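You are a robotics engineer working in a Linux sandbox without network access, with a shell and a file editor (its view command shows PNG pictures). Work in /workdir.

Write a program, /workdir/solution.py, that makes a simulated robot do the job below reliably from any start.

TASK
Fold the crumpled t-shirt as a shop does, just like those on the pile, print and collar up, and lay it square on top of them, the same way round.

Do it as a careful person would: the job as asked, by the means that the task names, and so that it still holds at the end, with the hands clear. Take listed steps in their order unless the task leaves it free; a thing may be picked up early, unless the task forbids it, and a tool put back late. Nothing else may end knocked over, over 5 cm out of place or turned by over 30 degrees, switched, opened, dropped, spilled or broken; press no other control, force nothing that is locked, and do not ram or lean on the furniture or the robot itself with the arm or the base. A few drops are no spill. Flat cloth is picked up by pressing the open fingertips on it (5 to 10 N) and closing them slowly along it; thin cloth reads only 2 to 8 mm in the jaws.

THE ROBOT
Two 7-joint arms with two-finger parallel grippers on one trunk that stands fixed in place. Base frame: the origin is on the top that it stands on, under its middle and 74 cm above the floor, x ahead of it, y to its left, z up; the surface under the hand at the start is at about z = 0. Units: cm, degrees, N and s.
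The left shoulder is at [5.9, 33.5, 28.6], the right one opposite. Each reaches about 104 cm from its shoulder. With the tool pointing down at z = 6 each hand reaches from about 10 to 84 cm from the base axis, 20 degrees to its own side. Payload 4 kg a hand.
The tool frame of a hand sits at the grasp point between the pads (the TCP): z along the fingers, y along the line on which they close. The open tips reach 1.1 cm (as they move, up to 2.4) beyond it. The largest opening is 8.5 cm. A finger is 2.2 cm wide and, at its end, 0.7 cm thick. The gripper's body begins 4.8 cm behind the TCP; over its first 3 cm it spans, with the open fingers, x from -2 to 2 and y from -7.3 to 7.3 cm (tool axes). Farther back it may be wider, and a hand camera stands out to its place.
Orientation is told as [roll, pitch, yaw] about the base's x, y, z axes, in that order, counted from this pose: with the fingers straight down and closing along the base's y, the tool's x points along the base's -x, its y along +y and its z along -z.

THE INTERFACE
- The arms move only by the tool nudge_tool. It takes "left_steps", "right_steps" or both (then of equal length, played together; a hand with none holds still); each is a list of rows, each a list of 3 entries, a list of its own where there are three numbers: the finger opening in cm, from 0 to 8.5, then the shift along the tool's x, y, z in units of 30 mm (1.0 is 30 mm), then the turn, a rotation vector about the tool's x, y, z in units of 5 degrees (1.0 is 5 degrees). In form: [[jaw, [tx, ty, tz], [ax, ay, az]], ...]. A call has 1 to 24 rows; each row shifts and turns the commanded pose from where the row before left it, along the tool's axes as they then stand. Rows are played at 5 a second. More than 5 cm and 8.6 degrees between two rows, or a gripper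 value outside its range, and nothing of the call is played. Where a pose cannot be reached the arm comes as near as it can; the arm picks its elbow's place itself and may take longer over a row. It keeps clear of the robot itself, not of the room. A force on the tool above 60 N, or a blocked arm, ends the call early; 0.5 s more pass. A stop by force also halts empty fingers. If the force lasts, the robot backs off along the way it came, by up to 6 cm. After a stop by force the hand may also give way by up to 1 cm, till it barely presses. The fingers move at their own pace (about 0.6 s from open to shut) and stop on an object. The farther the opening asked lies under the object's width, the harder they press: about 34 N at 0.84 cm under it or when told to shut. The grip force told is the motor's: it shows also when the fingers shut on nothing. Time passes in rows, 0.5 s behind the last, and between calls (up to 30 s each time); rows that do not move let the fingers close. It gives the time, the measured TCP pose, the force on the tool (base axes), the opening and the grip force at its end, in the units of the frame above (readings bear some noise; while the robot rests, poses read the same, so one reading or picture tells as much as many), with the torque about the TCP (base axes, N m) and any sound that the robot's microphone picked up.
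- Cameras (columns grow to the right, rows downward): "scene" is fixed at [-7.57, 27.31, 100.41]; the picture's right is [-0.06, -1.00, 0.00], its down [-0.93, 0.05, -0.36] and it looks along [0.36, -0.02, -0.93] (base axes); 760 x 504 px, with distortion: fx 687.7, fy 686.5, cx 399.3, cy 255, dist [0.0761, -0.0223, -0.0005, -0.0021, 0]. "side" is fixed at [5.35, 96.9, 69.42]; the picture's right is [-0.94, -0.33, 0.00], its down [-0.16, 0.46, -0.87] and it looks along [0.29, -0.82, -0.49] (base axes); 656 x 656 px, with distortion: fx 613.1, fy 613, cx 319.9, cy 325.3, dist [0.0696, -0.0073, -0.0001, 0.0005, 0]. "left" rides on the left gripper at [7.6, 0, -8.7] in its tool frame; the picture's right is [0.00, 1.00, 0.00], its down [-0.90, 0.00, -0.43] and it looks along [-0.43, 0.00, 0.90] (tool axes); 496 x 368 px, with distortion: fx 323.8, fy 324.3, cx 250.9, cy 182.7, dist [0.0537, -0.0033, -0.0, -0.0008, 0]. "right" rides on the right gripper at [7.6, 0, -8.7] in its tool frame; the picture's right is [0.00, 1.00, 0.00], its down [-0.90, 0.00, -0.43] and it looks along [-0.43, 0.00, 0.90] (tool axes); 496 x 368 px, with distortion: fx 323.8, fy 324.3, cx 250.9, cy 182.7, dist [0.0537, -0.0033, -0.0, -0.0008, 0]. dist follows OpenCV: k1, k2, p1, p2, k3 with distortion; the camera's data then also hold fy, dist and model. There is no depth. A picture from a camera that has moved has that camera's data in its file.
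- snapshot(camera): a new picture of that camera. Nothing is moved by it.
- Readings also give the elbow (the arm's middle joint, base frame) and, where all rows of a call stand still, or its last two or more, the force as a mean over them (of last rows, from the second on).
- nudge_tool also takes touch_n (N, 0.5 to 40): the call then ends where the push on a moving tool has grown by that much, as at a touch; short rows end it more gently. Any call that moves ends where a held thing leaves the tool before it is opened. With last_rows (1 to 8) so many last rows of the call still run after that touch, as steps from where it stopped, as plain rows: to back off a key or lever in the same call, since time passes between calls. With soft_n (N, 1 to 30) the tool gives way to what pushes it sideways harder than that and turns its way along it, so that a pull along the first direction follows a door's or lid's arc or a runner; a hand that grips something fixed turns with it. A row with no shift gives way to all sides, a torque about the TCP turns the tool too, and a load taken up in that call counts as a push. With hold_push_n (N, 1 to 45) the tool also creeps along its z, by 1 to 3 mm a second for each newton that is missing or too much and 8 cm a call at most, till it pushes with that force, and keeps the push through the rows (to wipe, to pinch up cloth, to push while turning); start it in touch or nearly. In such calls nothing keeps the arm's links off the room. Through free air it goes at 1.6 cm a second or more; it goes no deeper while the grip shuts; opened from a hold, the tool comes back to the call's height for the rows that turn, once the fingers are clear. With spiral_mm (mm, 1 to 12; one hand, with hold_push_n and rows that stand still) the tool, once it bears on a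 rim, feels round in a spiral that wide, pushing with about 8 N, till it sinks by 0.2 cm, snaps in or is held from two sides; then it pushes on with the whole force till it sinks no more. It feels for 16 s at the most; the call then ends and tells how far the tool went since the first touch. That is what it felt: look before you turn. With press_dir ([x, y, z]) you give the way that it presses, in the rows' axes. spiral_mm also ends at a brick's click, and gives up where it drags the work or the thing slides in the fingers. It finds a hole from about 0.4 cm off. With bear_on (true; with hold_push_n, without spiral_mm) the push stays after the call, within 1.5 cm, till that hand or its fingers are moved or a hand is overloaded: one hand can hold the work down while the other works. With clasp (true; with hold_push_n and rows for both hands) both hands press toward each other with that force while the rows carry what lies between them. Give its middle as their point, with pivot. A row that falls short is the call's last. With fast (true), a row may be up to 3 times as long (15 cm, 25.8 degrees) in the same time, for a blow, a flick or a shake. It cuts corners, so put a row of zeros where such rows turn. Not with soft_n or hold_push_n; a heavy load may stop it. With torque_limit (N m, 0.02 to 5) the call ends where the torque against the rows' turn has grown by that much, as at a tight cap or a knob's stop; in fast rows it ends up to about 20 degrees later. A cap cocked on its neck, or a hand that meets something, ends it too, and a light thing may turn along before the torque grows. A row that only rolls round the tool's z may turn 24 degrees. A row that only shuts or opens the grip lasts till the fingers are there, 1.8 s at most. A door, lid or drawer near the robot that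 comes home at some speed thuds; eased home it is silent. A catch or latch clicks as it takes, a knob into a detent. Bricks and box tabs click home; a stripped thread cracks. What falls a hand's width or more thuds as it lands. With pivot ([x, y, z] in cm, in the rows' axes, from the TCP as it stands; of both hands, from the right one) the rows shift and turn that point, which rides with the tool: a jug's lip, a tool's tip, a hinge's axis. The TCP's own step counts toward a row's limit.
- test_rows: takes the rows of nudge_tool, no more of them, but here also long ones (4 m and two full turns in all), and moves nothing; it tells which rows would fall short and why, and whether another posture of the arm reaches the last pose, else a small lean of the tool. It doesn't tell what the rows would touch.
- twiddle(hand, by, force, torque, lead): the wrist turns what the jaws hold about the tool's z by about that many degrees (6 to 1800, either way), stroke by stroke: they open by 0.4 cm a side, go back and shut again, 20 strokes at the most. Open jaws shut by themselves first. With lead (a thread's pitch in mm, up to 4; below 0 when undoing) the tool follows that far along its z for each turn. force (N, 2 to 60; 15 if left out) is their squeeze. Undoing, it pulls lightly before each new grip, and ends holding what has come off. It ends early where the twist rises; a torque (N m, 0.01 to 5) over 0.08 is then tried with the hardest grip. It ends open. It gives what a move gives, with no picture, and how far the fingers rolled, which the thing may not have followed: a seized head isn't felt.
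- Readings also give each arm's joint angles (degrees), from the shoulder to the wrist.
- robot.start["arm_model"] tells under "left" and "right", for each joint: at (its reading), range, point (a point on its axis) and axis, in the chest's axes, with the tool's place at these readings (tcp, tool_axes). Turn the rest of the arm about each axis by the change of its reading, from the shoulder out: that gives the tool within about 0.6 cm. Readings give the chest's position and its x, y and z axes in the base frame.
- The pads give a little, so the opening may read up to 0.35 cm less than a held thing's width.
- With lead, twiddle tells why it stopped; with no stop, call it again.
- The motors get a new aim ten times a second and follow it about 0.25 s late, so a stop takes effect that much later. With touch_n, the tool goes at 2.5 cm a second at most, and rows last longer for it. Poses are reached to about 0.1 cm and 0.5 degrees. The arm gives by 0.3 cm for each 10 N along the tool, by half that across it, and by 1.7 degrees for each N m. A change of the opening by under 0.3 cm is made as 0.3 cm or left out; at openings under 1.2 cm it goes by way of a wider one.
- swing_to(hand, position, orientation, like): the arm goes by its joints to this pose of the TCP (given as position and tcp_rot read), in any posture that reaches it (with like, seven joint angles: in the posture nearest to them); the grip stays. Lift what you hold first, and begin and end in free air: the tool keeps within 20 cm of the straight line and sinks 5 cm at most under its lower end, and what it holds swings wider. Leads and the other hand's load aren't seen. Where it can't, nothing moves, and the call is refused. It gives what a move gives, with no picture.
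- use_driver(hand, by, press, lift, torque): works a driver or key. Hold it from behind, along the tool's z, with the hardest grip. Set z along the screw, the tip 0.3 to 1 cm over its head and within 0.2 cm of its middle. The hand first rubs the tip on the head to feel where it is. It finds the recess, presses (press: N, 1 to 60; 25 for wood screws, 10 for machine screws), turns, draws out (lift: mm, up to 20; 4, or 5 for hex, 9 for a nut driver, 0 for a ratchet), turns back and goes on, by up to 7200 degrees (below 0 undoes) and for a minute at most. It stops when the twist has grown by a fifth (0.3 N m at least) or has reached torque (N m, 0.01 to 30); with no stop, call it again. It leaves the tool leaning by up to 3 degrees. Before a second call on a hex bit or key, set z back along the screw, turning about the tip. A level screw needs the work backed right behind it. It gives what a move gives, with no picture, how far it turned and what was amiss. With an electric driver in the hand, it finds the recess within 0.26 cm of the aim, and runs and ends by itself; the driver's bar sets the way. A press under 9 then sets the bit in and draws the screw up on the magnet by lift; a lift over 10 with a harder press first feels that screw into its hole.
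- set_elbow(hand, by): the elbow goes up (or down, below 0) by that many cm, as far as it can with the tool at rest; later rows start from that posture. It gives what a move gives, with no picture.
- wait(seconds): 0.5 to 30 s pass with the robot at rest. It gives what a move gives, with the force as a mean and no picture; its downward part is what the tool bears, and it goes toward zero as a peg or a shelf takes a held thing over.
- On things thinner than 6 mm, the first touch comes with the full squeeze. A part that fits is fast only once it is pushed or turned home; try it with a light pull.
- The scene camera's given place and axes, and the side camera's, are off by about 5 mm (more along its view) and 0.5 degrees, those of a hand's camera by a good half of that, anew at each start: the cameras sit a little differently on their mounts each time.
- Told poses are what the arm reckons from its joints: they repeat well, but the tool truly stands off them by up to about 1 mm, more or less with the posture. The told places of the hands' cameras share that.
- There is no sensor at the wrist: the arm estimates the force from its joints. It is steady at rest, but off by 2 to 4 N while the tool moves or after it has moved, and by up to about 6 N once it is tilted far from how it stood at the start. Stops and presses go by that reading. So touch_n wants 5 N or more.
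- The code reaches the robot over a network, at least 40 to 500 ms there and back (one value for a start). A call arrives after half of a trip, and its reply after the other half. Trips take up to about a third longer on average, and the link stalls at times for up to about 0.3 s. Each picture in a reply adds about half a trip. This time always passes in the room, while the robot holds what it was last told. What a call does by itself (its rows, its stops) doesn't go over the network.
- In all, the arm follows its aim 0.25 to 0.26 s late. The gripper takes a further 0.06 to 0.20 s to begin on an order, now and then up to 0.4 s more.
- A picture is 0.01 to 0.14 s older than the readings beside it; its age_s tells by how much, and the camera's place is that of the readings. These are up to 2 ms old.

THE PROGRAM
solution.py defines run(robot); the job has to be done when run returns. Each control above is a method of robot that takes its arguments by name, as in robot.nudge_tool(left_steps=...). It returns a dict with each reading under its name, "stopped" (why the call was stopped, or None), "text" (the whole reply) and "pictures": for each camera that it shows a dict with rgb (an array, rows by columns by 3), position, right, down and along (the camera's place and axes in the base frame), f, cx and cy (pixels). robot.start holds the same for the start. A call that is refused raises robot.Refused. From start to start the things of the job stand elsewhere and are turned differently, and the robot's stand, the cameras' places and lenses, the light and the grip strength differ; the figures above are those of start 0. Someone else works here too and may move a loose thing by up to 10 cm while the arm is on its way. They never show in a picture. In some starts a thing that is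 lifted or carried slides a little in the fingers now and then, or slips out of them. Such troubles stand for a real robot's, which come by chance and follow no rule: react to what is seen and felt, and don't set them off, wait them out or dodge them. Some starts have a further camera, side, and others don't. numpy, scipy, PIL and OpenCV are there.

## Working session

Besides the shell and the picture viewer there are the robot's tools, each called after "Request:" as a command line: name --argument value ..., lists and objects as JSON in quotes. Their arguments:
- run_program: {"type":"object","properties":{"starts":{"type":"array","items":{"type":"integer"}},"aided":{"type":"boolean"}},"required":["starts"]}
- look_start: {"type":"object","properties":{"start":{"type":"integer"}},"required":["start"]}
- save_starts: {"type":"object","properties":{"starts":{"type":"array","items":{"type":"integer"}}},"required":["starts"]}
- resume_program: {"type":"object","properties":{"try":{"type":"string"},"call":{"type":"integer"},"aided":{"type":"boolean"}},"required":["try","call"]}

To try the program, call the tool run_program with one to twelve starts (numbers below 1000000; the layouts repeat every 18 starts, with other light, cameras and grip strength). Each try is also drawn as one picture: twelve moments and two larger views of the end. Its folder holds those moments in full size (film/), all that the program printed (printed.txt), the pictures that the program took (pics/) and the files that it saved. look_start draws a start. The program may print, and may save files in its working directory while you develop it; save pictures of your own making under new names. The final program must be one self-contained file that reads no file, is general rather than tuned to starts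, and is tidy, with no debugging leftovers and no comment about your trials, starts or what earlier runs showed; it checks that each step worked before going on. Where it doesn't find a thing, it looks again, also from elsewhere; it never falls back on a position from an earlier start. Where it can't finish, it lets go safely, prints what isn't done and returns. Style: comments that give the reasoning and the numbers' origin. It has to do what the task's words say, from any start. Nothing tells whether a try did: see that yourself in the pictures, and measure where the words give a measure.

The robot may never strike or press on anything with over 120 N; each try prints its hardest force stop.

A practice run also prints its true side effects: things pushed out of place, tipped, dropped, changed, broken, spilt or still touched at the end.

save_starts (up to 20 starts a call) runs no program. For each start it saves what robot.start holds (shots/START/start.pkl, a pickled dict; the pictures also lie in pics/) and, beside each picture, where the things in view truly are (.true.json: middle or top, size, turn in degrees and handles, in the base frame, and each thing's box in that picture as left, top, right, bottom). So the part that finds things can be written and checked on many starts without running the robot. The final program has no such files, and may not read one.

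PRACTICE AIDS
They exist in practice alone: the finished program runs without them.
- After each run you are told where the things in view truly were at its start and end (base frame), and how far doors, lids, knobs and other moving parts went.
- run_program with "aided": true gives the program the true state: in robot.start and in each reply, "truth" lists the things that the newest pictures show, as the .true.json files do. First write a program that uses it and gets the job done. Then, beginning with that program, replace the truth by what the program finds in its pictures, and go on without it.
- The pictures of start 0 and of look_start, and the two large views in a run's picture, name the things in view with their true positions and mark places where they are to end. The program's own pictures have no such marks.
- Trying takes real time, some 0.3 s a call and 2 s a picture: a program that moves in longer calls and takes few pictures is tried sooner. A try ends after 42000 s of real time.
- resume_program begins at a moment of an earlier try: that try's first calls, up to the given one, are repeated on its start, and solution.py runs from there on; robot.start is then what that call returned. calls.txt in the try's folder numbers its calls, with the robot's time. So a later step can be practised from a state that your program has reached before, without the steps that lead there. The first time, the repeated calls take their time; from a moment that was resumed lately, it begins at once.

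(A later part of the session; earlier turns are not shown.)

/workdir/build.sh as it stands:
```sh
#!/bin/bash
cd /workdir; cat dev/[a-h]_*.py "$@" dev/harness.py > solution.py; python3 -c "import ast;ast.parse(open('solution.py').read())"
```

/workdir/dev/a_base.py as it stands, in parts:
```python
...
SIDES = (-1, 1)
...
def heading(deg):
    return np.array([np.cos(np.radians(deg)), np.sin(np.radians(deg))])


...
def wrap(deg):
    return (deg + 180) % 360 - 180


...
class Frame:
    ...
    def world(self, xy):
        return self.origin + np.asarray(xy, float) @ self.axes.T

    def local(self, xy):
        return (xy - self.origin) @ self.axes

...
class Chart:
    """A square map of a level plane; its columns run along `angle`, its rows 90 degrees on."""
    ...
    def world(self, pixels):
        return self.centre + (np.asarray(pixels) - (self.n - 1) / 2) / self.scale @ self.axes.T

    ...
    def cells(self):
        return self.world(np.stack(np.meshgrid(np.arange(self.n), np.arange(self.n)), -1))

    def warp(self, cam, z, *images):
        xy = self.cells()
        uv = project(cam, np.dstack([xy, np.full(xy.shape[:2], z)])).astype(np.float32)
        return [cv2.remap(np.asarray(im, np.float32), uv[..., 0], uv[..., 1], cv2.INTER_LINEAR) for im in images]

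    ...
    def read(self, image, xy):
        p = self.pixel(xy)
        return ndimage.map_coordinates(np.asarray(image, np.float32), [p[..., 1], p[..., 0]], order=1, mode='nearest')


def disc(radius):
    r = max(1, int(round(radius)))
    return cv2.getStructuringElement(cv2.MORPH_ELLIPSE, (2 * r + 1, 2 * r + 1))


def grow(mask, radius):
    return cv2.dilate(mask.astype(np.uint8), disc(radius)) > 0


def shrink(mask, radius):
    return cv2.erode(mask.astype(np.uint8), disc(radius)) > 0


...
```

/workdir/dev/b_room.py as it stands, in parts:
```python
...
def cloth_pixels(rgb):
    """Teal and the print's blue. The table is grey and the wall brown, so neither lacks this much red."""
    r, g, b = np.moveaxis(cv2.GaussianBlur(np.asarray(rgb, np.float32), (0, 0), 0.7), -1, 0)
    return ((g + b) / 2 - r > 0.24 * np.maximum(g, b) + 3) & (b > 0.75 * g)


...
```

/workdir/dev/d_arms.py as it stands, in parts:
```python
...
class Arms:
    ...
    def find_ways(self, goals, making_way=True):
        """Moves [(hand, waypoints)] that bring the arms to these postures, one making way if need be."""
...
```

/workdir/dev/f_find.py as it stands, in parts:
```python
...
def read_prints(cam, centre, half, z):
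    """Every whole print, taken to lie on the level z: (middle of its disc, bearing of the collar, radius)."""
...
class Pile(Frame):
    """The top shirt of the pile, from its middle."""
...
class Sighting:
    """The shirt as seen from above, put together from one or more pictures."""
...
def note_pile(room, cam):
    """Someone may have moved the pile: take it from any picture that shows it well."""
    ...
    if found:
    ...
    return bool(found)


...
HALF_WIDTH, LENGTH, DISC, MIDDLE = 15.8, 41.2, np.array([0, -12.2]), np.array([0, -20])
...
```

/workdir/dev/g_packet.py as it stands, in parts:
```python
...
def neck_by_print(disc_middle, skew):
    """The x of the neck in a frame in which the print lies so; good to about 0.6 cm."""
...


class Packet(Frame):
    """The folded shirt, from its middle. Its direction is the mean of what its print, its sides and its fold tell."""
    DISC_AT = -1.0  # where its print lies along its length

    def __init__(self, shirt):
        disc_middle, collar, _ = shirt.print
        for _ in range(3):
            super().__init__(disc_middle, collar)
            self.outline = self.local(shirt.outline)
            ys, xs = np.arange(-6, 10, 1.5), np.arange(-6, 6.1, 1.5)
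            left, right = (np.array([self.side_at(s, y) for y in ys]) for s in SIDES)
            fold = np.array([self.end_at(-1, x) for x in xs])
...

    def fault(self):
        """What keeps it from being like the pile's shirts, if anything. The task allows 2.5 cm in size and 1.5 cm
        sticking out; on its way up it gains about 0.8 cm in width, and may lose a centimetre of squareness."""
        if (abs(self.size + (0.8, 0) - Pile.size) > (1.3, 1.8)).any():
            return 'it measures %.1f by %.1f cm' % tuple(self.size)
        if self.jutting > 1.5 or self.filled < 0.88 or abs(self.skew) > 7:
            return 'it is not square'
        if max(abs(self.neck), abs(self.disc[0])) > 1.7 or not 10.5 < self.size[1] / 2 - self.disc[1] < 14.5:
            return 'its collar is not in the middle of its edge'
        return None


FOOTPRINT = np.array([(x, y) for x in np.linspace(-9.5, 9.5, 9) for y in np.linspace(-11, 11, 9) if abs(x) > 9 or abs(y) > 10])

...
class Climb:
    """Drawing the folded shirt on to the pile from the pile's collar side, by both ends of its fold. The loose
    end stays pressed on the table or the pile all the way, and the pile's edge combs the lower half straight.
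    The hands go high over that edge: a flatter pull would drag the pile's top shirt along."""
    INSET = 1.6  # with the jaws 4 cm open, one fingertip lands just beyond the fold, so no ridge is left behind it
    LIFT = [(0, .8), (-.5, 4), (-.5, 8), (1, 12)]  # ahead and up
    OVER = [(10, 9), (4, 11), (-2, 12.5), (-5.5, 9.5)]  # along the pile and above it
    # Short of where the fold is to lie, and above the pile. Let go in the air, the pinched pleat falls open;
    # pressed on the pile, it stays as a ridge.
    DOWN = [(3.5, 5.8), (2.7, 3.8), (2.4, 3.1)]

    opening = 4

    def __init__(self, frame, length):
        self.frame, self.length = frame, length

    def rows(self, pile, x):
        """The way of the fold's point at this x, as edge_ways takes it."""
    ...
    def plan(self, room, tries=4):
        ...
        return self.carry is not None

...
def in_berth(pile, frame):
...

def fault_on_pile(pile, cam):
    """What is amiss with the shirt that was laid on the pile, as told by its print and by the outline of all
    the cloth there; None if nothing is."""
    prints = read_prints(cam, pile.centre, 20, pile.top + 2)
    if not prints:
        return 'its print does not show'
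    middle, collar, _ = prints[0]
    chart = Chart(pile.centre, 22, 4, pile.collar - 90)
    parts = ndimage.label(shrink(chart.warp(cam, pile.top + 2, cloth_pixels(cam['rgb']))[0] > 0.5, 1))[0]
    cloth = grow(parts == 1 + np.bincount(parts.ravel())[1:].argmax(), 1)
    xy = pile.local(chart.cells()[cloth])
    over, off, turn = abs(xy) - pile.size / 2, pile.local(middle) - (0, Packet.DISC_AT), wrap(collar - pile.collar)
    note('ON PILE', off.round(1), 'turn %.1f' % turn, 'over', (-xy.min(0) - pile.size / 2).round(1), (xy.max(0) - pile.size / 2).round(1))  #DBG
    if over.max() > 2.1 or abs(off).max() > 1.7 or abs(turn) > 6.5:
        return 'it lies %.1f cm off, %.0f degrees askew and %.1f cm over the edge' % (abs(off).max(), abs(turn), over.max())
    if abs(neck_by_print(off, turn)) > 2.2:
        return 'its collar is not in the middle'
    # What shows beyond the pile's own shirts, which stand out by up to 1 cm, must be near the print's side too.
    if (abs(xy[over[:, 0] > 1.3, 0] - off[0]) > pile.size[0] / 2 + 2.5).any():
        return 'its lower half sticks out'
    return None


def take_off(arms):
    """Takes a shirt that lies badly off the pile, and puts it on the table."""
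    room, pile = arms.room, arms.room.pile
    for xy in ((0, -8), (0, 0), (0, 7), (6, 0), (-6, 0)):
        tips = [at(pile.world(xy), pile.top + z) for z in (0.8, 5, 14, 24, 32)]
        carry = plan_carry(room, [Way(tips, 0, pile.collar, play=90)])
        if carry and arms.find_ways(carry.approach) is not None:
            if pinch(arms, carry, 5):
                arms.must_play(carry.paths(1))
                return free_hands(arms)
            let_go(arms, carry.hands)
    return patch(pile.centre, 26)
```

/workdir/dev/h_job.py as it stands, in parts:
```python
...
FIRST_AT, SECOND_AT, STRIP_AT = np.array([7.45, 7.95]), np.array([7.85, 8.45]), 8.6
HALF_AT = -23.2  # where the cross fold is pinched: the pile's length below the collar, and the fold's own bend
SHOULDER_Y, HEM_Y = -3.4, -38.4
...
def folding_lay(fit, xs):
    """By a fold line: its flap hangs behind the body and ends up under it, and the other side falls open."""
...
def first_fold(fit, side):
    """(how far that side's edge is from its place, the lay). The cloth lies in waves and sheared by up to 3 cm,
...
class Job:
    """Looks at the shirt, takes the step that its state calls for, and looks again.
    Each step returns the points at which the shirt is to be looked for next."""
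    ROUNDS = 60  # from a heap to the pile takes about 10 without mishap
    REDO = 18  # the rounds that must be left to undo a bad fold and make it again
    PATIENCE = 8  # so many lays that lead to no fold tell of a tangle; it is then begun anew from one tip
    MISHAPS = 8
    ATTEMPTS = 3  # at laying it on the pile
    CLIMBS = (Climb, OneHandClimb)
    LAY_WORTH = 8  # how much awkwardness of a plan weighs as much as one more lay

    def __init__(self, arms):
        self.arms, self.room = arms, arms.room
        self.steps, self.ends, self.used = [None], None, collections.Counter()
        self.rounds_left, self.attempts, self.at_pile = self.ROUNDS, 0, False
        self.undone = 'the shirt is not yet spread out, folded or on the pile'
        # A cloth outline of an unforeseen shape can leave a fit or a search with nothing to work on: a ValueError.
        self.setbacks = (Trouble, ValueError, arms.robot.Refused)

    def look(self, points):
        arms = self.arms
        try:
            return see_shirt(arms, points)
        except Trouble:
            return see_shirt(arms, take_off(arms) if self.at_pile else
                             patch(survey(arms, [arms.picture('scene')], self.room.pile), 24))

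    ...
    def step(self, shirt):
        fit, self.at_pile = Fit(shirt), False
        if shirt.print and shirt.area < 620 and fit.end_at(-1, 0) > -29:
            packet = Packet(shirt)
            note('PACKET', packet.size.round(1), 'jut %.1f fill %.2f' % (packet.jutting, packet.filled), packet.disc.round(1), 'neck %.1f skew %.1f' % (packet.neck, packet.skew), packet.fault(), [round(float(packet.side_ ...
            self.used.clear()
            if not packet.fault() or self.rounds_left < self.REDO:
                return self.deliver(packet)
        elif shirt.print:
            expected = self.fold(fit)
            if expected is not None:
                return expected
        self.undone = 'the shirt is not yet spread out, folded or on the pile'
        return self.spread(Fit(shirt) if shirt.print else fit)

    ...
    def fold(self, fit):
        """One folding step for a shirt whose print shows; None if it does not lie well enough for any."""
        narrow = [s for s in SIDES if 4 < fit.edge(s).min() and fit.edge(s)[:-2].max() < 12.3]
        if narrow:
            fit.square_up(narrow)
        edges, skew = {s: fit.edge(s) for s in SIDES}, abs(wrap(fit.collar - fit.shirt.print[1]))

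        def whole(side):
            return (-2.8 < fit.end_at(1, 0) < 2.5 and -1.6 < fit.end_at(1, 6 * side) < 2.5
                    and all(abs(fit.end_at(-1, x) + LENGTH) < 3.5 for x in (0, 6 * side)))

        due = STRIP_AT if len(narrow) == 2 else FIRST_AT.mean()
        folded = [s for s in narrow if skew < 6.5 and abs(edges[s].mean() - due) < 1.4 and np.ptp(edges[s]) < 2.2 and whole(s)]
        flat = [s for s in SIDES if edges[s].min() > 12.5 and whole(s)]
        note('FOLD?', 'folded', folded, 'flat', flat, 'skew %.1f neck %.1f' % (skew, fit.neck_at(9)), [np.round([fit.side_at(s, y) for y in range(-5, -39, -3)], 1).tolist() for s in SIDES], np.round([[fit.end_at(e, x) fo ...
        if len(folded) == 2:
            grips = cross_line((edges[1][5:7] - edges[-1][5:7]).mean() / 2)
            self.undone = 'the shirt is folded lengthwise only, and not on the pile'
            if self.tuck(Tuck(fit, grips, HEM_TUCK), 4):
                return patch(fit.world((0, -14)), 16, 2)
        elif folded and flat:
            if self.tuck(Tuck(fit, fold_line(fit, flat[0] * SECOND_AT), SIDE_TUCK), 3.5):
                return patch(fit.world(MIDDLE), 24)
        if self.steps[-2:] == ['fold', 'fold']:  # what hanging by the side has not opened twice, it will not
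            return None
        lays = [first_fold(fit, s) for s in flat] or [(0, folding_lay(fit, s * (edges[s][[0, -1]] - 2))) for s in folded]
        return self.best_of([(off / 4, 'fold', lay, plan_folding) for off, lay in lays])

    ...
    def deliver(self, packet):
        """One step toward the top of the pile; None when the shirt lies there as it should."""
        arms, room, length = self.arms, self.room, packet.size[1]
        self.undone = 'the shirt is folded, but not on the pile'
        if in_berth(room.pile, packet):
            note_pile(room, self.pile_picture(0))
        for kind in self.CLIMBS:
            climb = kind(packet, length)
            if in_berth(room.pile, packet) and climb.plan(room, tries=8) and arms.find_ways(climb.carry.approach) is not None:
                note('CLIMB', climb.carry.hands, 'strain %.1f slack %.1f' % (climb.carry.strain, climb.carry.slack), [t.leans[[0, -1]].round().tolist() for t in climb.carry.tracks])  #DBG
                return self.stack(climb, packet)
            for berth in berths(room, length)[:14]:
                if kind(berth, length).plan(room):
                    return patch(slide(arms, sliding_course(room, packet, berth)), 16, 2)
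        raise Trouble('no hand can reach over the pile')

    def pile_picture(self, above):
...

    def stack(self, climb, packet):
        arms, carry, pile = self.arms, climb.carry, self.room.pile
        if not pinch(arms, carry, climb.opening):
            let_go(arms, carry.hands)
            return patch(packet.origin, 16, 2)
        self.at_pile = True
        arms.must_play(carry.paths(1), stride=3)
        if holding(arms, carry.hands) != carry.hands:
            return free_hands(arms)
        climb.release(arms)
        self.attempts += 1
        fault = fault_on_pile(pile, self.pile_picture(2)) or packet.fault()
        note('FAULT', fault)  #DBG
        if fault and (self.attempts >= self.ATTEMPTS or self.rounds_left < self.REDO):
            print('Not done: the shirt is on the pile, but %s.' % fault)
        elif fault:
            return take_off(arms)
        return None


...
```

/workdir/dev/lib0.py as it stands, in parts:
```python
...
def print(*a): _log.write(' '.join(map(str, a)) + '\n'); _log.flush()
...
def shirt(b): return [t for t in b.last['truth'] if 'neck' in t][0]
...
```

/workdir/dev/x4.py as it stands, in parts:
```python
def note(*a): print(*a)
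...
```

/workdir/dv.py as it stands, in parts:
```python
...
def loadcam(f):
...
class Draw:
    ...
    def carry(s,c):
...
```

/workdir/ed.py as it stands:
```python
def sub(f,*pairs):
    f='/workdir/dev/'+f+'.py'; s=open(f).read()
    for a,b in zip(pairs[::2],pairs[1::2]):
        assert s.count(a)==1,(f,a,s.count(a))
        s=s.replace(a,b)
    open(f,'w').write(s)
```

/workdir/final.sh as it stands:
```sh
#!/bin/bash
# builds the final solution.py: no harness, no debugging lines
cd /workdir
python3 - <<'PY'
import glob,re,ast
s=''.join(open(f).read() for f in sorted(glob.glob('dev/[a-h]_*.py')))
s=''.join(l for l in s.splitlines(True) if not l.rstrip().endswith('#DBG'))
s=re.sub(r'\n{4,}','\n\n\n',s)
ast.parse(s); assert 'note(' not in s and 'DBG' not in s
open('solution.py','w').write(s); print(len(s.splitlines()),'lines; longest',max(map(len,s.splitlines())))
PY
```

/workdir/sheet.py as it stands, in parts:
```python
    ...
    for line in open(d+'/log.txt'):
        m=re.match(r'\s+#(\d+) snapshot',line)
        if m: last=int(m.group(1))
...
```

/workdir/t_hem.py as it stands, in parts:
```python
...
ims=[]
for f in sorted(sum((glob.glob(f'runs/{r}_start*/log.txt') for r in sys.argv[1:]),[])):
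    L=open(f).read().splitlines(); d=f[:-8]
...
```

```bash
cd /workdir && cat > /tmp/e2.py <<'EOF'
import sys
sys.path.insert(0,'/workdir')
from ed import sub
s=open('dev/g_packet.py').read()
i=s.index('    def fault(self):'); j=s.index('FOOTPRINT = ')
s=s[:i]+'''    def fault(self, leeway):
        """What keeps it from being like the pile's shirts, if anything. The task allows 2.5 cm in size and 1.5 cm
        sticking out; on its way up it gains about 0.8 cm in width, and may lose a centimetre of squareness."""
        if (abs(self.size + (0.8, 0) - Pile.size) / (1.3, 1.8)).max() > leeway:
            return 'it measures %.1f by %.1f cm' % tuple(self.size)
        if max(self.jutting / 1.5, (1 - self.filled) / 0.12, abs(self.skew) / 7) > leeway:
            return 'it is not square'
        collar_off = self.size[1] / 2 - self.disc[1] + DISC[1] - 0.3
        if max(abs(self.neck) / 1.7, abs(self.disc[0]) / 1.7, abs(collar_off) / 2) > leeway:
            return 'its collar is not in the middle of its edge'
        return None


'''+s[j:]
i=s.index('def fault_on_pile'); j=s.index('def take_off')
s=s[:i]+'''def fault_on_pile(pile, packet, bare, cam, leeway):
    """What is amiss with the packet that was laid on the pile, as told by its print and by the cloth that shows
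    where the picture of the `bare` pile had none; None if nothing is."""
    prints = read_prints(cam, pile.centre, 20, pile.top + 2)
    if not prints:
        return 'its print does not show'
    disc_at, turn = pile.local(prints[0][0]), wrap(prints[0][1] - pile.collar)
    chart = Chart(pile.centre, 22, 4, pile.collar - 90)
    xy = pile.local(chart.cells())
    before, after = (chart.warp(c, pile.top + 2, cloth_pixels(c['rgb']))[0] > 0.5 for c in (bare, cam))
    before &= xy[..., 1] < pile.size[1] / 2  # beyond the collar lay the packet itself
    parts = ndimage.label(shrink(after, 1))[0]
    xy = xy[grow(parts == 1 + np.bincount(parts.ravel())[1:].argmax(), 1) & ~grow(before, 2)]
    # An edge that falls short of the pile's is teal on teal; it is reckoned from the print.
    short = (abs(disc_at - packet.disc) + (pile.size - packet.size) / 2).max()
    off = (abs(xy) - pile.size / 2).max(initial=short)
    note('ON PILE', disc_at.round(1), 'turn %.1f short %.1f off %.1f' % (turn, short, off))  #DBG
    if max(off / 2, abs(turn) / 6.5) > leeway:
        return 'it lies %.1f cm off and %.0f degrees askew' % (off, abs(turn))
    if abs(neck_by_print(disc_at, turn)) > 2.2 * leeway:
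        return 'its collar is not in the middle'
    if (abs(xy[:, 0] - disc_at[0] + packet.disc[0]) > pile.size[0] / 2 + 2.2 * leeway).any():
        return 'part of it sticks out'
    return None


'''+s[j:]
open('dev/g_packet.py','w').write(s)
sub('g_packet','''    DISC_AT = -1.0  # where its print lies along its length
''','',
'DOWN = [(3.5, 5.8), (2.7, 3.8), (2.4, 3.1)]','DOWN = [(4, 5.8), (3.2, 3.8), (2.9, 3.1)]')
sub('h_job','HALF_AT = -23.2  # where the cross fold is pinched: the pile\'s length below the collar, and the fold\'s own bend',
"HALF_AT = -22.7  # where the cross fold is pinched: about the pile's length below the collar",
'''    ROUNDS = 60  # from a heap to the pile takes about 10 without mishap
    REDO = 18  # the rounds that must be left to undo a bad fold and make it again
''','''    ROUNDS = 80
    QUICK, SLOW = 10, 30  # the rounds from a heap to the pile: without mishap, and with slips and tangles
''',
'''    ATTEMPTS = 3  # at laying it on the pile
''','',
'''        self.rounds_left, self.attempts, self.at_pile = self.ROUNDS, 0, False
''','''        self.rounds_left, self.at_pile = self.ROUNDS, False
''',
'''    def look(self, points):
''','''    def leeway(self):
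        """A factor on the checks' limits. They keep a fifth of the task's tolerances in hand for errors of
        measurement, as long as there is surely time to fold the shirt again."""
        return 1 if self.rounds_left >= self.SLOW else 1.25

    def look(self, points):
''',
'packet.fault(), [round','packet.fault(self.leeway()), [round',
'''            if not packet.fault() or self.rounds_left < self.REDO:
''','''            if not packet.fault(self.leeway()):
''',
'''        folded = [s for s in narrow if skew < 6.5 and abs(edges[s].mean() - due) < 1.4 and np.ptp(edges[s]) < 2.2 and whole(s)]
''','''        even = [s for s in narrow if np.ptp(edges[s]) < 2.2 and whole(s)]
        folded = [s for s in even if skew < 6.5 and abs(edges[s].mean() - due) < 1.4]
''',
'''        lays = [first_fold(fit, s) for s in flat] or [(0, folding_lay(fit, s * (edges[s][[0, -1]] - 2))) for s in folded]
''','''        # With no side flat, it is hung by one of its folds, which opens the other.
        lays = [first_fold(fit, s) for s in flat] \\
            or [(0, folding_lay(fit, s * (edges[s][[0, -1]] - 2))) for s in folded or even]
''',
'''        if in_berth(room.pile, packet):
            note_pile(room, self.pile_picture(0))
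        for kind in self.CLIMBS:
            climb = kind(packet, length)
            if in_berth(room.pile, packet) and climb.plan(room, tries=8) and arms.find_ways(climb.carry.approach) is not None:
''','''        bare = self.pile_picture(0) if in_berth(room.pile, packet) else None
        if bare:
            note_pile(room, bare)
        for kind in self.CLIMBS:
            climb = kind(packet, length)
            if bare and in_berth(room.pile, packet) and climb.plan(room, tries=8) \\
                    and arms.find_ways(climb.carry.approach) is not None:
''',
'return self.stack(climb, packet)','return self.stack(climb, packet, bare)',
'def stack(self, climb, packet):','def stack(self, climb, packet, bare):',
'''        self.attempts += 1
        fault = fault_on_pile(pile, self.pile_picture(2)) or packet.fault()
''','''        fault = fault_on_pile(pile, packet, bare, self.pile_picture(2), self.leeway())
''',
'''        if fault and (self.attempts >= self.ATTEMPTS or self.rounds_left < self.REDO):
''','''        if fault and self.rounds_left < self.QUICK:
''')
EOF
python3 /tmp/e2.py && sed -i 's/def stack(s,c,p): \(.*\)return st(s,c,p)/def stack(s,c,p,b): \1return st(s,c,p,b)/' dry.py && cat > t_chk.py <<'EOF'
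# the on-pile check, redone on the deliveries of the aided runs
from t_log import *
import re,dv
notes=[]; dv.note=lambda *a:notes.append(' '.join(map(str,a)))
for f in sorted(sum((glob.glob(f'runs/{r}_start*/log.txt') for r in sys.argv[1:]),[])):
    L=open(f).read().splitlines(); d=f[:-8]
    for j,l in enumerate(L):
        if not l.startswith('ON PILE'): continue
        a,b,c=(loadcam(f'{d}/cam{int(n):03d}.pkl') for n in re.findall(r'#(\d+) snapshot','\n'.join(L[:j]))[-3:])
        P=sorted([t for t in c['truth'] if 'folded' in t['name']],key=lambda t:-t['centre'][2])[0]
        room=types.SimpleNamespace(corners=np.array([(-90,-120),(120,-120),(120,120),(-90,120.)]),pile=Pile(np.array(P['centre'][:2])-2.25*heading(P['yaw']+90),P['yaw']+90,6.2))
        note_pile(room,b); shirt=Sighting(room,[a],room.pile.world((0,27)),2)
        if not (shirt.area and shirt.print): print(d,'no packet'); continue
        pk=Packet(shirt); r=fault_on_pile(room.pile,pk,b,c,1); print(d[5:],pk.fault(1),'|',notes[-1],'|',r,'|| old',l[l.index('over'):])
EOF
OMP_NUM_THREADS=1 python3 t_chk.py 026 027; ./build.sh dev/x4.py && OMP_NUM_THREADS=1 python3 dry.py 3 8 2>&1 | cut -c1-120 | tail -30
```

```text
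026_start37 None | ON PILE [ 0.5 -1.2] turn 0.0 short 1.2 off 1.2 | None || old over [0.4 0.4] [ 0.4 -0.3]
026_start40 it measures 16.8 by 23.7 cm | ON PILE [-0.8 -1.3] turn 3.0 short 1.5 off 1.5 | None || old over [0.9 0.9] [-0.6  0.2]
026_start41 None | ON PILE [-0.  -1.3] turn -1.0 short 0.8 off 0.8 | None || old over [0.4 0.2] [-0.3 -0.1]
026_start43 it is not square | ON PILE [ 0.6 -0.1] turn 7.0 short 1.1 off 1.2 | it lies 1.2 cm off and 7 degrees askew || old over [ 0.9 -0.8] [-0.8  1.2]
026_start44 None | ON PILE [-0.8 -0.5] turn 1.0 short 1.4 off 1.4 | None || old over [-0.3 -0.6] [0.7 0.7]
026_start46 None | ON PILE [-0.5 -0.5] turn 3.0 short 1.1 off 1.1 | None || old over [ 0.4 -0.6] [0.9 0.2]
026_start49 None | ON PILE [ 0.2 -0.6] turn -3.0 short 0.9 off 0.9 | None || old over [ 0.2 -0.6] [-0.3 -0.1]
026_start50 None | ON PILE [ 0.8 -1.1] turn 3.0 short 1.1 off 1.1 | None || old over [-1.1  0.4] [ 0.4 -0.1]
026_start52 it measures 16.5 by 23.4 cm | ON PILE [-1.6 -1.1] turn 2.0 short 2.3 off 2.3 | it lies 2.3 cm off and 2 degrees askew || old over [0.7 0.9] [-0.1  0.7]
026_start53 None | ON PILE [-0.6 -1.2] turn 7.0 short 1.2 off 1.2 | it lies 1.2 cm off and 7 degrees askew || old over [-0.1  0.2] [0.9 0.2]
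027_start54 None | ON PILE [ 0.4 -0.5] turn -2.0 short 0.7 off 0.7 | None || old over [ 0.9 -0.6] [0.4 0.4]
027_start56 None | ON PILE [-1.7 -1.5] turn -4.0 short 0.9 off 1.9 | part of it sticks out || old over [0.9 1.2] [1.9 0.4]
027_start56 None | ON PILE [ 1.2 -1.5] turn -3.0 short 0.8 off 0.9 | None || old over [0.9 0.7] [ 0.7 -0.3]
027_start57 None | ON PILE [-0.9 -1.3] turn -1.0 short 0.4 off 0.9 | None || old over [ 0.7 -0.1] [0.7 0.2]
027_start57 None | ON PILE [-0.6 -1.6] turn 2.0 short 0.3 off 1.9 | None || old over [1.9 1.4] [ 1.4 -0.1]
027_start58 None | ON PILE [ 0.9 -2. ] turn -1.0 short 1.0 off 1.0 | None || old over [0.7 0.7] [ 0.2 -0.6]
027_start60 None | ON PILE [-1.2 -1.9] turn 0.0 short 1.5 off 1.7 | None || old over [1.7 0.9] [-0.6 -0.1]
027_start62 None | ON PILE [ 1.  -0.8] turn -1.0 short 0.3 off 1.2 | None || old over [-0.1  0.2] [1.2 0.9]
027_start63 None | ON PILE [ 0.2 -1.5] turn -1.0 short 0.7 off 0.9 | None || old over [0.4 1.2] [ 0.9 -0.1]
027_start64 None | ON PILE [ 0.  -0.7] turn 3.0 short 0.5 off 0.7 | None || old over [ 0.7 -0.6] [0.7 0.4]
027_start65 None | ON PILE [-0.5 -0.8] turn -2.0 short 1.0 off 1.0 | None || old over [0.4 0.4] [0.7 0.4]
027_start66 None | ON PILE [ 0.8 -1.8] turn -2.0 short 0.9 off 0.9 | None || old over [0.7 0.4] [ 0.2 -0.3]
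027_start69 None | ON PILE [ 0.9 -1. ] turn 3.0 short 0.6 off 1.4 | None || old over [1.2 0.2] [0.2 0.9]
LAYOUT 3
LAY tip cost 0.0 [45. 21.] 90 flip False ['right'] strain 0.1 slack 0.9
LAY pair cost 0.0 [48. 30.] 0 flip True ['left', 'right'] strain 0.0 slack 2.6
span 32.7 planned 40
  down 0 [-0. -0.  0.] 0 2.4
LAY flank cost 3.4 [45.  3.] 315 flip False ['right', 'left'] strain 2.8 slack 0.8
span 26.0 planned 30
  down 0 [0. 0. 0.] 0 1.3
LAY fold cost 1.9 [51.  3.] 345 flip False ['right', 'left'] strain 1.3 slack 1.0
TIGHT 2 3 [20.3  0.1  5.2] [array([57., 20., 13.]), array([ 48., -15.,  13.])] 2.4
TUCK ['right', 'left'] strain 1.3 slack 1.3
TUCK ['left', 'right'] strain 1.7 slack 0.9
SLIDE right 13 [  0.   0. 106.] 13 [[42.0, -1.0, -104.0], [47.0, -10.0, -52.0], [51.0, -15.0, -4.0], [52.0, -22.0, 32.0]
CLIMB ['left', 'right'] strain 7.6 slack 0.7 [[[-2.0, 8.0], [18.0, 27.0]], [[12.0, -11.0], [0.0, -9.0]]]
== 3 15 s
LAYOUT 8
LAY tip cost 1.4 [51. -9.] 330 flip False ['left'] strain 0.0 slack 1.0
LAY pair cost 6.9 [15.  3.] 136 flip False ['right', 'left'] strain 2.3 slack 0.8
span 38.0 planned 40
  down 0 [-0. -0.  0.] 0 0.6
LAY apex cost 11.9 [ 33. -12.] 300 flip False ['right', 'left'] strain 2.5 slack 0.4
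span 30.0 planned 30
  down 0 [0. 0. 0.] 0 0.9
LAY shoulders cost 15.3 [30.  9.] 60 flip False ['right', 'left'] strain 2.0 slack 0.5
LAY fold cost 19.1 [15.  0.] 150 flip False ['left', 'right'] strain 4.1 slack 0.8
TUCK ['left', 'right'] strain 2.7 slack 0.8
TUCK ['left', 'right'] strain 2.4 slack 1.1
SLIDE left 8 [ 0.  0. 91.] 8 [[25.0, 1.0, 61.0], [38.0, 2.0, 73.0]]
CLIMB ['left', 'right'] strain 2.7 slack 0.9 [[[0.0, -0.0], [-9.0, 9.0]], [[8.0, -0.0], [0.0, -9.0]]]
== 8 39 s
```

```bash
cd /workdir && cat > /tmp/e3.py <<'EOF'
import sys
sys.path.insert(0,'/workdir')
s=open('dev/g_packet.py').read()
i=s.index("    # An edge that falls short of the pile's"); j=s.index('def take_off')
s=s[:i]+'''    # An edge that falls short of the pile's is teal on teal; it is reckoned from the print.
    signs = np.c_[SIDES, SIDES]
    body = disc_at - packet.disc + signs * packet.size / 2
    edges = np.percentile(np.vstack([xy, body]), (0, 100), axis=0)
    off, size = abs(edges - signs * pile.size / 2).max(), edges[1] - edges[0]
    note('ON PILE', disc_at.round(1), 'turn %.1f off %.1f' % (turn, off), size.round(1), abs(edges - body).max().round(1))  #DBG
    if max(off / 2, abs(turn) / 6.5) > leeway:
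        return 'it lies %.1f cm off and %.0f degrees askew' % (off, abs(turn))
    if abs(size - pile.size).max() > 2.2 * leeway:
        return 'it measures %.1f by %.1f cm' % tuple(size)
    if abs(neck_by_print(disc_at, turn)) > 2.2 * leeway:
        return 'its collar is not in the middle'
    if abs(edges - body).max() > 0.5 + 1.5 * leeway:  # the body itself spreads by 0.5 cm a side
        return 'part of it sticks out'
    return None


'''+s[j:]
open('dev/g_packet.py','w').write(s)
EOF
python3 /tmp/e3.py && OMP_NUM_THREADS=1 python3 t_chk.py 026 027
```

```text
026_start37 None | ON PILE [ 0.5 -1.2] turn 0.0 off 0.7 [19.8 23.5] 1.4 | None || old over [0.4 0.4] [ 0.4 -0.3]
026_start40 it measures 16.8 by 23.7 cm | ON PILE [-0.8 -1.3] turn 3.0 off 1.5 [18.4 24.5] 1.6 | None || old over [0.9 0.9] [-0.6  0.2]
026_start41 None | ON PILE [-0.  -1.3] turn -1.0 off 0.4 [19.  23.2] 1.0 | None || old over [0.4 0.2] [-0.3 -0.1]
026_start43 it is not square | ON PILE [ 0.6 -0.1] turn 7.0 off 1.3 [18.8 23.4] 1.3 | it lies 1.3 cm off and 7 degrees askew || old over [ 0.9 -0.8] [-0.8  1.2]
026_start44 None | ON PILE [-0.8 -0.5] turn 1.0 off 0.7 [19.3 23.5] 2.1 | part of it sticks out || old over [-0.3 -0.6] [0.7 0.7]
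026_start46 None | ON PILE [-0.5 -0.5] turn 3.0 off 0.7 [20.  23.4] 1.5 | None || old over [ 0.4 -0.6] [0.9 0.2]
026_start49 None | ON PILE [ 0.2 -0.6] turn -3.0 off 0.3 [18.8 22.7] 0.7 | None || old over [ 0.2 -0.6] [-0.3 -0.1]
026_start50 None | ON PILE [ 0.8 -1.1] turn 3.0 off 1.1 [18.2 23.4] 0.4 | None || old over [-1.1  0.4] [ 0.4 -0.1]
026_start52 it measures 16.5 by 23.4 cm | ON PILE [-1.6 -1.1] turn 2.0 off 0.9 [19.5 24.5] 2.2 | part of it sticks out || old over [0.7 0.9] [-0.1  0.7]
026_start53 None | ON PILE [-0.6 -1.2] turn 7.0 off 0.7 [19.8 24. ] 1.9 | it lies 0.7 cm off and 7 degrees askew || old over [-0.1  0.2] [0.9 0.2]
027_start54 None | ON PILE [ 0.4 -0.5] turn -2.0 off 0.7 [20.  23.1] 1.1 | None || old over [ 0.9 -0.6] [0.4 0.4]
027_start56 None | ON PILE [-1.7 -1.5] turn -4.0 off 1.9 [21.8 24.5] 2.8 | it measures 21.8 by 24.5 cm || old over [0.9 1.2] [1.9 0.4]
027_start56 None | ON PILE [ 1.2 -1.5] turn -3.0 off 1.5 [20.8 24.3] 1.7 | None || old over [0.9 0.7] [ 0.7 -0.3]
027_start57 None | ON PILE [-0.9 -1.3] turn -1.0 off 0.9 [20.3 23.5] 1.3 | None || old over [ 0.7 -0.1] [0.7 0.2]
027_start57 None | ON PILE [-0.6 -1.6] turn 2.0 off 1.9 [22.3 24.6] 1.8 | it measures 22.3 by 24.6 cm || old over [1.9 1.4] [ 1.4 -0.1]
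027_start58 None | ON PILE [ 0.9 -2. ] turn -1.0 off 0.7 [19.5 22.8] 0.7 | None || old over [0.7 0.7] [ 0.2 -0.6]
027_start60 None | ON PILE [-1.2 -1.9] turn 0.0 off 1.7 [19.1 23.8] 1.1 | None || old over [1.7 0.9] [-0.6 -0.1]
027_start62 None | ON PILE [ 1.  -0.8] turn -1.0 off 1.2 [20.  24.7] 0.9 | None || old over [-0.1  0.2] [1.2 0.9]
027_start63 None | ON PILE [ 0.2 -1.5] turn -1.0 off 1.3 [20.  24.1] 1.1 | None || old over [0.4 1.2] [ 0.9 -0.1]
027_start64 None | ON PILE [ 0.  -0.7] turn 3.0 off 0.7 [20.3 23. ] 1.2 | None || old over [ 0.7 -0.6] [0.7 0.4]
027_start65 None | ON PILE [-0.5 -0.8] turn -2.0 off 0.7 [19.8 23.8] 1.7 | None || old over [0.4 0.4] [0.7 0.4]
027_start66 None | ON PILE [ 0.8 -1.8] turn -2.0 off 0.7 [19.8 23.1] 1.1 | None || old over [0.7 0.4] [ 0.2 -0.3]
027_start69 None | ON PILE [ 0.9 -1. ] turn 3.0 off 1.4 [20.5 24.3] 2.0 | part of it sticks out || old over [1.2 0.2] [0.2 0.9]
```

```bash
cd /workdir && python3 - <<'EOF'
from ed import sub
sub('g_packet','''    if abs(edges - body).max() > 0.5 + 1.5 * leeway:  # the body itself spreads by 0.5 cm a side
''','''    # The body itself spreads by 0.6 cm a side, and what stands out by only 1 cm may be the pile's lower shirts.
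    if ((abs(edges - body) > 0.6 + 1.5 * leeway) & (abs(edges) > pile.size / 2 + 1)).any():
''')
EOF
OMP_NUM_THREADS=1 python3 t_chk.py 027 | cut -c1-130 && ./final.sh && python3 -c "
import importlib.util as u
s=u.spec_from_file_location('s','solution.py'); m=u.module_from_spec(s); s.loader.exec_module(m); print('imports ok')" && grep -n "REDO\|ATTEMPTS\|attempts\|DISC_AT\|fault(" solution.py; rm -rf dev_029; mkdir dev_029; cp dev/[a-h]_*.py dev_029/
```

```text
027_start54 None | ON PILE [ 0.4 -0.5] turn -2.0 off 0.7 [20.  23.1] 1.1 | None || old over [ 0.9 -0.6] [0.4 0.4]
027_start56 None | ON PILE [-1.7 -1.5] turn -4.0 off 1.9 [21.8 24.5] 2.8 | it measures 21.8 by 24.5 cm || old over [0.9 1.2] [1.9 
027_start56 None | ON PILE [ 1.2 -1.5] turn -3.0 off 1.5 [20.8 24.3] 1.7 | None || old over [0.9 0.7] [ 0.7 -0.3]
027_start57 None | ON PILE [-0.9 -1.3] turn -1.0 off 0.9 [20.3 23.5] 1.3 | None || old over [ 0.7 -0.1] [0.7 0.2]
027_start57 None | ON PILE [-0.6 -1.6] turn 2.0 off 1.9 [22.3 24.6] 1.8 | it measures 22.3 by 24.6 cm || old over [1.9 1.4] [ 1.4 
027_start58 None | ON PILE [ 0.9 -2. ] turn -1.0 off 0.7 [19.5 22.8] 0.7 | None || old over [0.7 0.7] [ 0.2 -0.6]
027_start60 None | ON PILE [-1.2 -1.9] turn 0.0 off 1.7 [19.1 23.8] 1.1 | None || old over [1.7 0.9] [-0.6 -0.1]
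027_start62 None | ON PILE [ 1.  -0.8] turn -1.0 off 1.2 [20.  24.7] 0.9 | None || old over [-0.1  0.2] [1.2 0.9]
027_start63 None | ON PILE [ 0.2 -1.5] turn -1.0 off 1.3 [20.  24.1] 1.1 | None || old over [0.4 1.2] [ 0.9 -0.1]
027_start64 None | ON PILE [ 0.  -0.7] turn 3.0 off 0.7 [20.3 23. ] 1.2 | None || old over [ 0.7 -0.6] [0.7 0.4]
027_start65 None | ON PILE [-0.5 -0.8] turn -2.0 off 0.7 [19.8 23.8] 1.7 | None || old over [0.4 0.4] [0.7 0.4]
027_start66 None | ON PILE [ 0.8 -1.8] turn -2.0 off 0.7 [19.8 23.1] 1.1 | None || old over [0.7 0.4] [ 0.2 -0.3]
027_start69 None | ON PILE [ 0.9 -1. ] turn 3.0 off 1.4 [20.5 24.3] 2.0 | None || old over [1.2 0.2] [0.2 0.9]
2029 lines; longest 128
imports ok
897:    DISC_AT = -2.25  # where a folded shirt's print lies along its length
900:        self.centre, self.top = disc_middle - self.DISC_AT * heading(collar), top
1477:    def fault(self, leeway):
1876:            if not packet.fault(self.leeway()):
```

Request:
run_program --starts '[120,121,122,123,124,125,126,127,128,129,130,131]' --aided false

```text
start 120: the program ran to its end; ended at 411 s after 127 calls; force stops 0; side effects: none; picture: runs/029_start120/film.png
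truly, at the start (base frame, cm): teal t-shirt middle [23.5, -4.0, 2.6], its own corners (two of the hem, then the upper outer ends) [[25.4, -4.4, 0.1], [21.2, 0.8, 0.1], [18.6, 4.1, 0.5], [31.1, -10.4, 0.1]], the middle of its top edge [21.9, 7.4, 0.1], 24% lying open; folded teal t-shirt middle [26.2, -38.7, 5.2], turned -81.0 degrees; folded teal t-shirt middle [26.2, -38.2, 3.1], turned -80.0 degrees; folded teal t-shirt middle [26.9, -38.7, 1.0], turned -83.0 degrees
truly, at the end (base frame, cm): teal t-shirt middle [24.2, -38.7, 7.2], its own corners (two of the hem, then the upper outer ends) [[30.5, -31.7, 6.9], [33.2, -39.8, 6.5], [28.0, -34.4, 7.0], [27.8, -39.1, 7.1]], the middle of its top edge [36.6, -37.1, 6.4], 30% lying open; folded teal t-shirt middle [27.1, -37.2, 5.2], turned -93.0 degrees; folded teal t-shirt middle [23.7, -38.4, 3.1], turned -83.0 degrees; folded teal t-shirt middle [26.6, -38.7, 1.0], turned -83.0 degrees

start 121: the program ran to its end; ended at 354 s after 116 calls; force stops 0; side effects: none; picture: runs/029_start121/film.png
truly, at the start (base frame, cm): teal t-shirt middle [23.8, -21.1, 2.6], its own corners (two of the hem, then the upper outer ends) [[25.1, -19.7, 0.1], [18.5, -20.8, 0.1], [14.3, -21.6, 0.5], [33.0, -17.6, 0.1]], the middle of its top edge [13.1, -17.0, 0.1], 24% lying open; folded teal t-shirt middle [38.2, -44.5, 5.2], turned -34.0 degrees; folded teal t-shirt middle [37.8, -44.1, 3.1], turned -33.0 degrees; folded teal t-shirt middle [38.7, -43.9, 1.0], turned -36.0 degrees
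truly, at the end (base frame, cm): teal t-shirt middle [38.1, -45.5, 7.5], its own corners (two of the hem, then the upper outer ends) [[36.2, -33.4, 6.9], [44.8, -40.5, 7.3], [41.7, -38.1, 7.1], [40.0, -44.6, 7.5]], the middle of its top edge [45.1, -36.2, 6.4], 29% lying open; folded teal t-shirt middle [38.2, -44.5, 5.2], turned -34.0 degrees; folded teal t-shirt middle [37.8, -44.1, 3.1], turned -33.0 degrees; folded teal t-shirt middle [38.7, -43.9, 1.0], turned -36.0 degrees

start 122: the program ran to its end; ended at 3176 s after 1004 calls; force stops 0; side effects: none; picture: runs/029_start122/film.png
truly, at the start (base frame, cm): teal t-shirt middle [11.9, 15.0, 2.6], its own corners (two of the hem, then the upper outer ends) [[10.0, 15.4, 0.1], [14.2, 10.2, 0.1], [16.8, 6.9, 0.5], [4.3, 21.4, 0.1]], the middle of its top edge [13.5, 3.6, 0.1], 24% lying open
truly, at the end (base frame, cm): teal t-shirt middle [19.9, 14.2, 1.5], its own corners (two of the hem, then the upper outer ends) [[21.2, 21.5, 1.0], [13.9, 15.3, 6.5], [11.4, 12.4, 0.1], [32.1, 26.8, -4.9]], the middle of its top edge [31.5, 11.0, -2.1], 29% lying open; folded teal t-shirt middle [0.9, 52.1, 5.2], turned 74.0 degrees; folded teal t-shirt middle [1.2, 52.5, 3.1], turned 75.0 degrees; folded teal t-shirt middle [0.8, 53.0, 1.0], turned 72.0 degrees
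Not done: the shirt is not yet spread out, folded or on the pile (an arm did not get along its way: out of reach).

start 123: the program ran to its end; ended at 872 s after 279 calls; force stops 0; side effects: none; picture: runs/029_start123/film.png
truly, at the start (base frame, cm): teal t-shirt middle [22.7, -21.2, 2.6], its own corners (two of the hem, then the upper outer ends) [[24.6, -21.5, 0.1], [20.1, -16.6, 0.1], [17.2, -13.5, 0.5], [30.7, -27.0, 0.1]], the middle of its top edge [20.3, -10.0, 0.1], 24% lying open; folded teal t-shirt middle [15.6, -59.5, 5.2], turned -108.0 degrees; folded teal t-shirt middle [15.3, -59.7, 3.1], turned -107.0 degrees; folded teal t-shirt middle [15.7, -60.2, 1.0], turned -110.0 degrees
truly, at the end (base frame, cm): teal t-shirt middle [14.4, -59.4, 7.4], its own corners (two of the hem, then the upper outer ends) [[25.5, -57.4, 6.7], [20.6, -65.0, 7.2], [20.8, -58.4, 7.1], [16.3, -63.2, 7.3]], the middle of its top edge [25.5, -62.7, 6.4], 28% lying open; folded teal t-shirt middle [15.6, -59.5, 5.2], turned -108.0 degrees; folded teal t-shirt middle [15.3, -59.7, 3.1], turned -107.0 degrees; folded teal t-shirt middle [15.7, -60.2, 1.0], turned -110.0 degrees

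start 124: the program ran to its end; ended at 1925 s after 597 calls; force stops 0; side effects: none; picture: runs/029_start124/film.png
truly, at the start (base frame, cm): teal t-shirt middle [10.3, -16.1, 2.6], its own corners (two of the hem, then the upper outer ends) [[12.2, -15.8, 0.1], [6.5, -12.4, 0.1], [2.8, -10.3, 0.5], [19.6, -19.3, 0.1]], the middle of its top edge [4.8, -6.0, 0.1], 24% lying open; folded teal t-shirt middle [38.2, -35.4, 5.2], turned -12.0 degrees; folded teal t-shirt middle [38.4, -35.9, 3.1], turned -11.0 degrees; folded teal t-shirt middle [39.1, -35.4, 1.0], turned -14.0 degrees
truly, at the end (base frame, cm): teal t-shirt middle [38.6, -34.9, 7.5], its own corners (two of the hem, then the upper outer ends) [[36.0, -24.3, 6.9], [45.3, -29.8, 7.1], [49.3, -32.8, 7.8], [42.3, -28.0, 6.9]], the middle of its top edge [41.9, -23.4, 6.4], 30% lying open; folded teal t-shirt middle [38.9, -33.9, 5.2], turned -12.0 degrees; folded teal t-shirt middle [38.9, -34.5, 3.1], turned -11.0 degrees; folded teal t-shirt middle [39.4, -35.0, 1.0], turned -14.0 degrees

start 125: the program ran to its end; ended at 386 s after 130 calls; force stops 0; side effects: none; picture: runs/029_start125/film.png
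truly, at the start (base frame, cm): teal t-shirt middle [15.7, 9.0, 2.6], its own corners (two of the hem, then the upper outer ends) [[17.4, 8.0, 0.1], [15.0, 14.3, 0.1], [13.5, 18.2, 0.5], [21.0, 0.6, 0.1]], the middle of its top edge [17.6, 20.3, 0.1], 24% lying open; folded teal t-shirt middle [25.5, -15.4, 5.2], turned -65.0 degrees; folded teal t-shirt middle [25.4, -15.9, 3.1], turned -64.0 degrees; folded teal t-shirt middle [26.2, -16.1, 1.0], turned -67.0 degrees
truly, at the end (base frame, cm): teal t-shirt middle [24.9, -16.0, 7.5], its own corners (two of the hem, then the upper outer ends) [[31.0, -8.0, 7.1], [35.1, -18.7, 6.8], [29.7, -16.6, 6.8], [28.5, -15.3, 7.4]], the middle of its top edge [35.8, -12.4, 6.4], 30% lying open; folded teal t-shirt middle [25.6, -15.4, 5.2], turned -68.0 degrees; folded teal t-shirt middle [25.9, -15.8, 3.1], turned -66.0 degrees; folded teal t-shirt middle [26.3, -16.0, 1.0], turned -67.0 degrees

start 126: the program ran to its end; ended at 1537 s after 499 calls; force stops 0; side effects: none; picture: runs/029_start126/film.png
truly, at the start (base frame, cm): teal t-shirt middle [16.8, 13.5, 2.6], its own corners (two of the hem, then the upper outer ends) [[18.7, 13.1, 0.1], [14.5, 18.3, 0.1], [11.8, 21.6, 0.5], [24.4, 7.2, 0.1]], the middle of its top edge [15.2, 24.9, 0.1], 24% lying open; folded teal t-shirt middle [20.2, -14.3, 5.2], turned -108.0 degrees; folded teal t-shirt middle [19.9, -14.6, 3.1], turned -107.0 degrees; folded teal t-shirt middle [20.3, -15.1, 1.0], turned -109.0 degrees
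truly, at the end (base frame, cm): teal t-shirt middle [19.8, -13.3, 7.5], its own corners (two of the hem, then the upper outer ends) [[30.2, -9.7, 6.9], [25.1, -21.1, 6.8], [25.5, -14.8, 8.0], [23.7, -13.9, 7.1]], the middle of its top edge [30.6, -16.7, 6.4], 30% lying open; folded teal t-shirt middle [20.4, -14.3, 5.2], turned -107.0 degrees; folded teal t-shirt middle [20.3, -14.7, 3.1], turned -107.0 degrees; folded teal t-shirt middle [20.3, -15.1, 1.0], turned -109.0 degrees

start 127: the program ran to its end; ended at 716 s after 220 calls; force stops 0; side effects: none; picture: runs/029_start127/film.png
truly, at the start (base frame, cm): teal t-shirt middle [24.6, -16.5, 2.6], its own corners (two of the hem, then the upper outer ends) [[26.2, -15.4, 0.1], [19.6, -14.8, 0.1], [15.3, -14.5, 0.5], [34.5, -15.4, 0.1]], the middle of its top edge [15.2, -9.8, 0.1], 24% lying open; folded teal t-shirt middle [35.6, -44.8, 5.2], turned -79.0 degrees; folded teal t-shirt middle [35.1, -44.7, 3.1], turned -77.0 degrees; folded teal t-shirt middle [35.8, -45.2, 1.0], turned -80.0 degrees
truly, at the end (base frame, cm): teal t-shirt middle [34.4, -44.3, 7.4], its own corners (two of the hem, then the upper outer ends) [[40.7, -39.6, 6.7], [43.7, -48.2, 7.2], [40.0, -42.1, 6.7], [39.7, -38.9, 7.3]], the middle of its top edge [45.2, -42.9, 4.3], 30% lying open; folded teal t-shirt middle [32.1, -45.3, 5.2], turned -77.0 degrees; folded teal t-shirt middle [35.1, -44.7, 3.1], turned -77.0 degrees; folded teal t-shirt middle [35.8, -45.2, 1.0], turned -80.0 degrees

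start 128: the program ran to its end; ended at 803 s after 269 calls; force stops 0; side effects: none; picture: runs/029_start128/film.png
truly, at the start (base frame, cm): teal t-shirt middle [21.7, -20.6, 2.6], its own corners (two of the hem, then the upper outer ends) [[23.5, -21.2, 0.1], [19.8, -15.6, 0.1], [17.5, -12.1, 0.5], [28.6, -27.6, 0.1]], the middle of its top edge [21.1, -9.1, 0.1], 24% lying open; folded teal t-shirt middle [15.6, -53.4, 5.2], turned -93.0 degrees
truly, at the end (base frame, cm): teal t-shirt middle [13.7, -52.8, 7.6], its own corners (two of the hem, then the upper outer ends) [[22.1, -46.2, 7.6], [19.8, -59.6, 7.0], [16.3, -53.7, 8.3], [17.3, -50.2, 6.7]], the middle of its top edge [24.4, -55.1, 5.7], 27% lying open; folded teal t-shirt middle [12.7, -52.8, 5.2], turned -99.0 degrees; folded teal t-shirt middle [12.0, -53.0, 3.1], turned -96.0 degrees; folded teal t-shirt middle [15.4, -54.3, 1.0], turned -95.0 degrees

start 129: the program ran to its end; ended at 319 s after 104 calls; force stops 0; side effects: none; picture: runs/029_start129/film.png
truly, at the start (base frame, cm): teal t-shirt middle [22.8, -1.2, 2.6], its own corners (two of the hem, then the upper outer ends) [[24.7, -1.6, 0.1], [20.6, 3.6, 0.1], [17.9, 6.9, 0.5], [30.3, -7.6, 0.1]], the middle of its top edge [21.3, 10.2, 0.1], 24% lying open; folded teal t-shirt middle [28.6, -36.4, 5.2], turned -56.0 degrees; folded teal t-shirt middle [28.4, -36.9, 3.1], turned -55.0 degrees; folded teal t-shirt middle [29.2, -37.0, 1.0], turned -57.0 degrees
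truly, at the end (base frame, cm): teal t-shirt middle [27.7, -37.1, 7.5], its own corners (two of the hem, then the upper outer ends) [[31.9, -29.9, 6.9], [35.5, -36.1, 7.2], [34.4, -40.2, 7.2], [33.2, -38.1, 7.7]], the middle of its top edge [37.6, -29.5, 6.4], 30% lying open; folded teal t-shirt middle [28.6, -36.4, 5.2], turned -56.0 degrees; folded teal t-shirt middle [28.4, -36.9, 3.1], turned -55.0 degrees; folded teal t-shirt middle [29.2, -37.0, 1.0], turned -57.0 degrees

start 130: the program ran to its end; ended at 1354 s after 436 calls; force stops 0; side effects: none; picture: runs/029_start130/film.png
truly, at the start (base frame, cm): teal t-shirt middle [16.1, -12.0, 2.6], its own corners (two of the hem, then the upper outer ends) [[17.7, -12.9, 0.1], [15.2, -6.7, 0.1], [13.5, -2.9, 0.5], [21.6, -20.2, 0.1]], the middle of its top edge [17.7, -0.6, 0.1], 24% lying open; folded teal t-shirt middle [17.6, -52.3, 5.2], turned -105.0 degrees; folded teal t-shirt middle [17.4, -52.7, 3.1], turned -104.0 degrees; folded teal t-shirt middle [17.8, -53.2, 1.0], turned -107.0 degrees
truly, at the end (base frame, cm): teal t-shirt middle [16.4, -51.6, 7.5], its own corners (two of the hem, then the upper outer ends) [[25.0, -48.8, 6.7], [22.8, -57.5, 7.2], [18.6, -54.8, 9.1], [21.9, -49.8, 6.8]], the middle of its top edge [27.7, -54.9, 6.4], 29% lying open; folded teal t-shirt middle [17.6, -52.3, 5.2], turned -105.0 degrees; folded teal t-shirt middle [17.4, -52.7, 3.1], turned -104.0 degrees; folded teal t-shirt middle [17.8, -53.2, 1.0], turned -107.0 degrees

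start 131: the program ran to its end; ended at 443 s after 141 calls; force stops 0; side effects: none; picture: runs/029_start131/film.png
truly, at the start (base frame, cm): teal t-shirt middle [22.6, 16.6, 2.6], its own corners (two of the hem, then the upper outer ends) [[24.3, 15.9, 0.1], [21.1, 21.7, 0.1], [19.0, 25.4, 0.5], [29.0, 9.0, 0.1]], the middle of its top edge [22.9, 28.1, 0.1], 24% lying open; folded teal t-shirt middle [28.1, -26.5, 5.2], turned -98.0 degrees
truly, at the end (base frame, cm): teal t-shirt middle [27.3, -27.1, 7.4], its own corners (two of the hem, then the upper outer ends) [[36.7, -25.6, 7.0], [34.3, -33.1, 7.3], [33.7, -25.0, 7.2], [31.3, -27.1, 7.1]], the middle of its top edge [38.5, -28.5, 6.4], 28% lying open; folded teal t-shirt middle [28.0, -26.5, 5.2], turned -98.0 degrees; folded teal t-shirt middle [27.9, -27.1, 3.1], turned -97.0 degrees; folded teal t-shirt middle [28.4, -27.9, 1.0], turned -100.0 degrees
```

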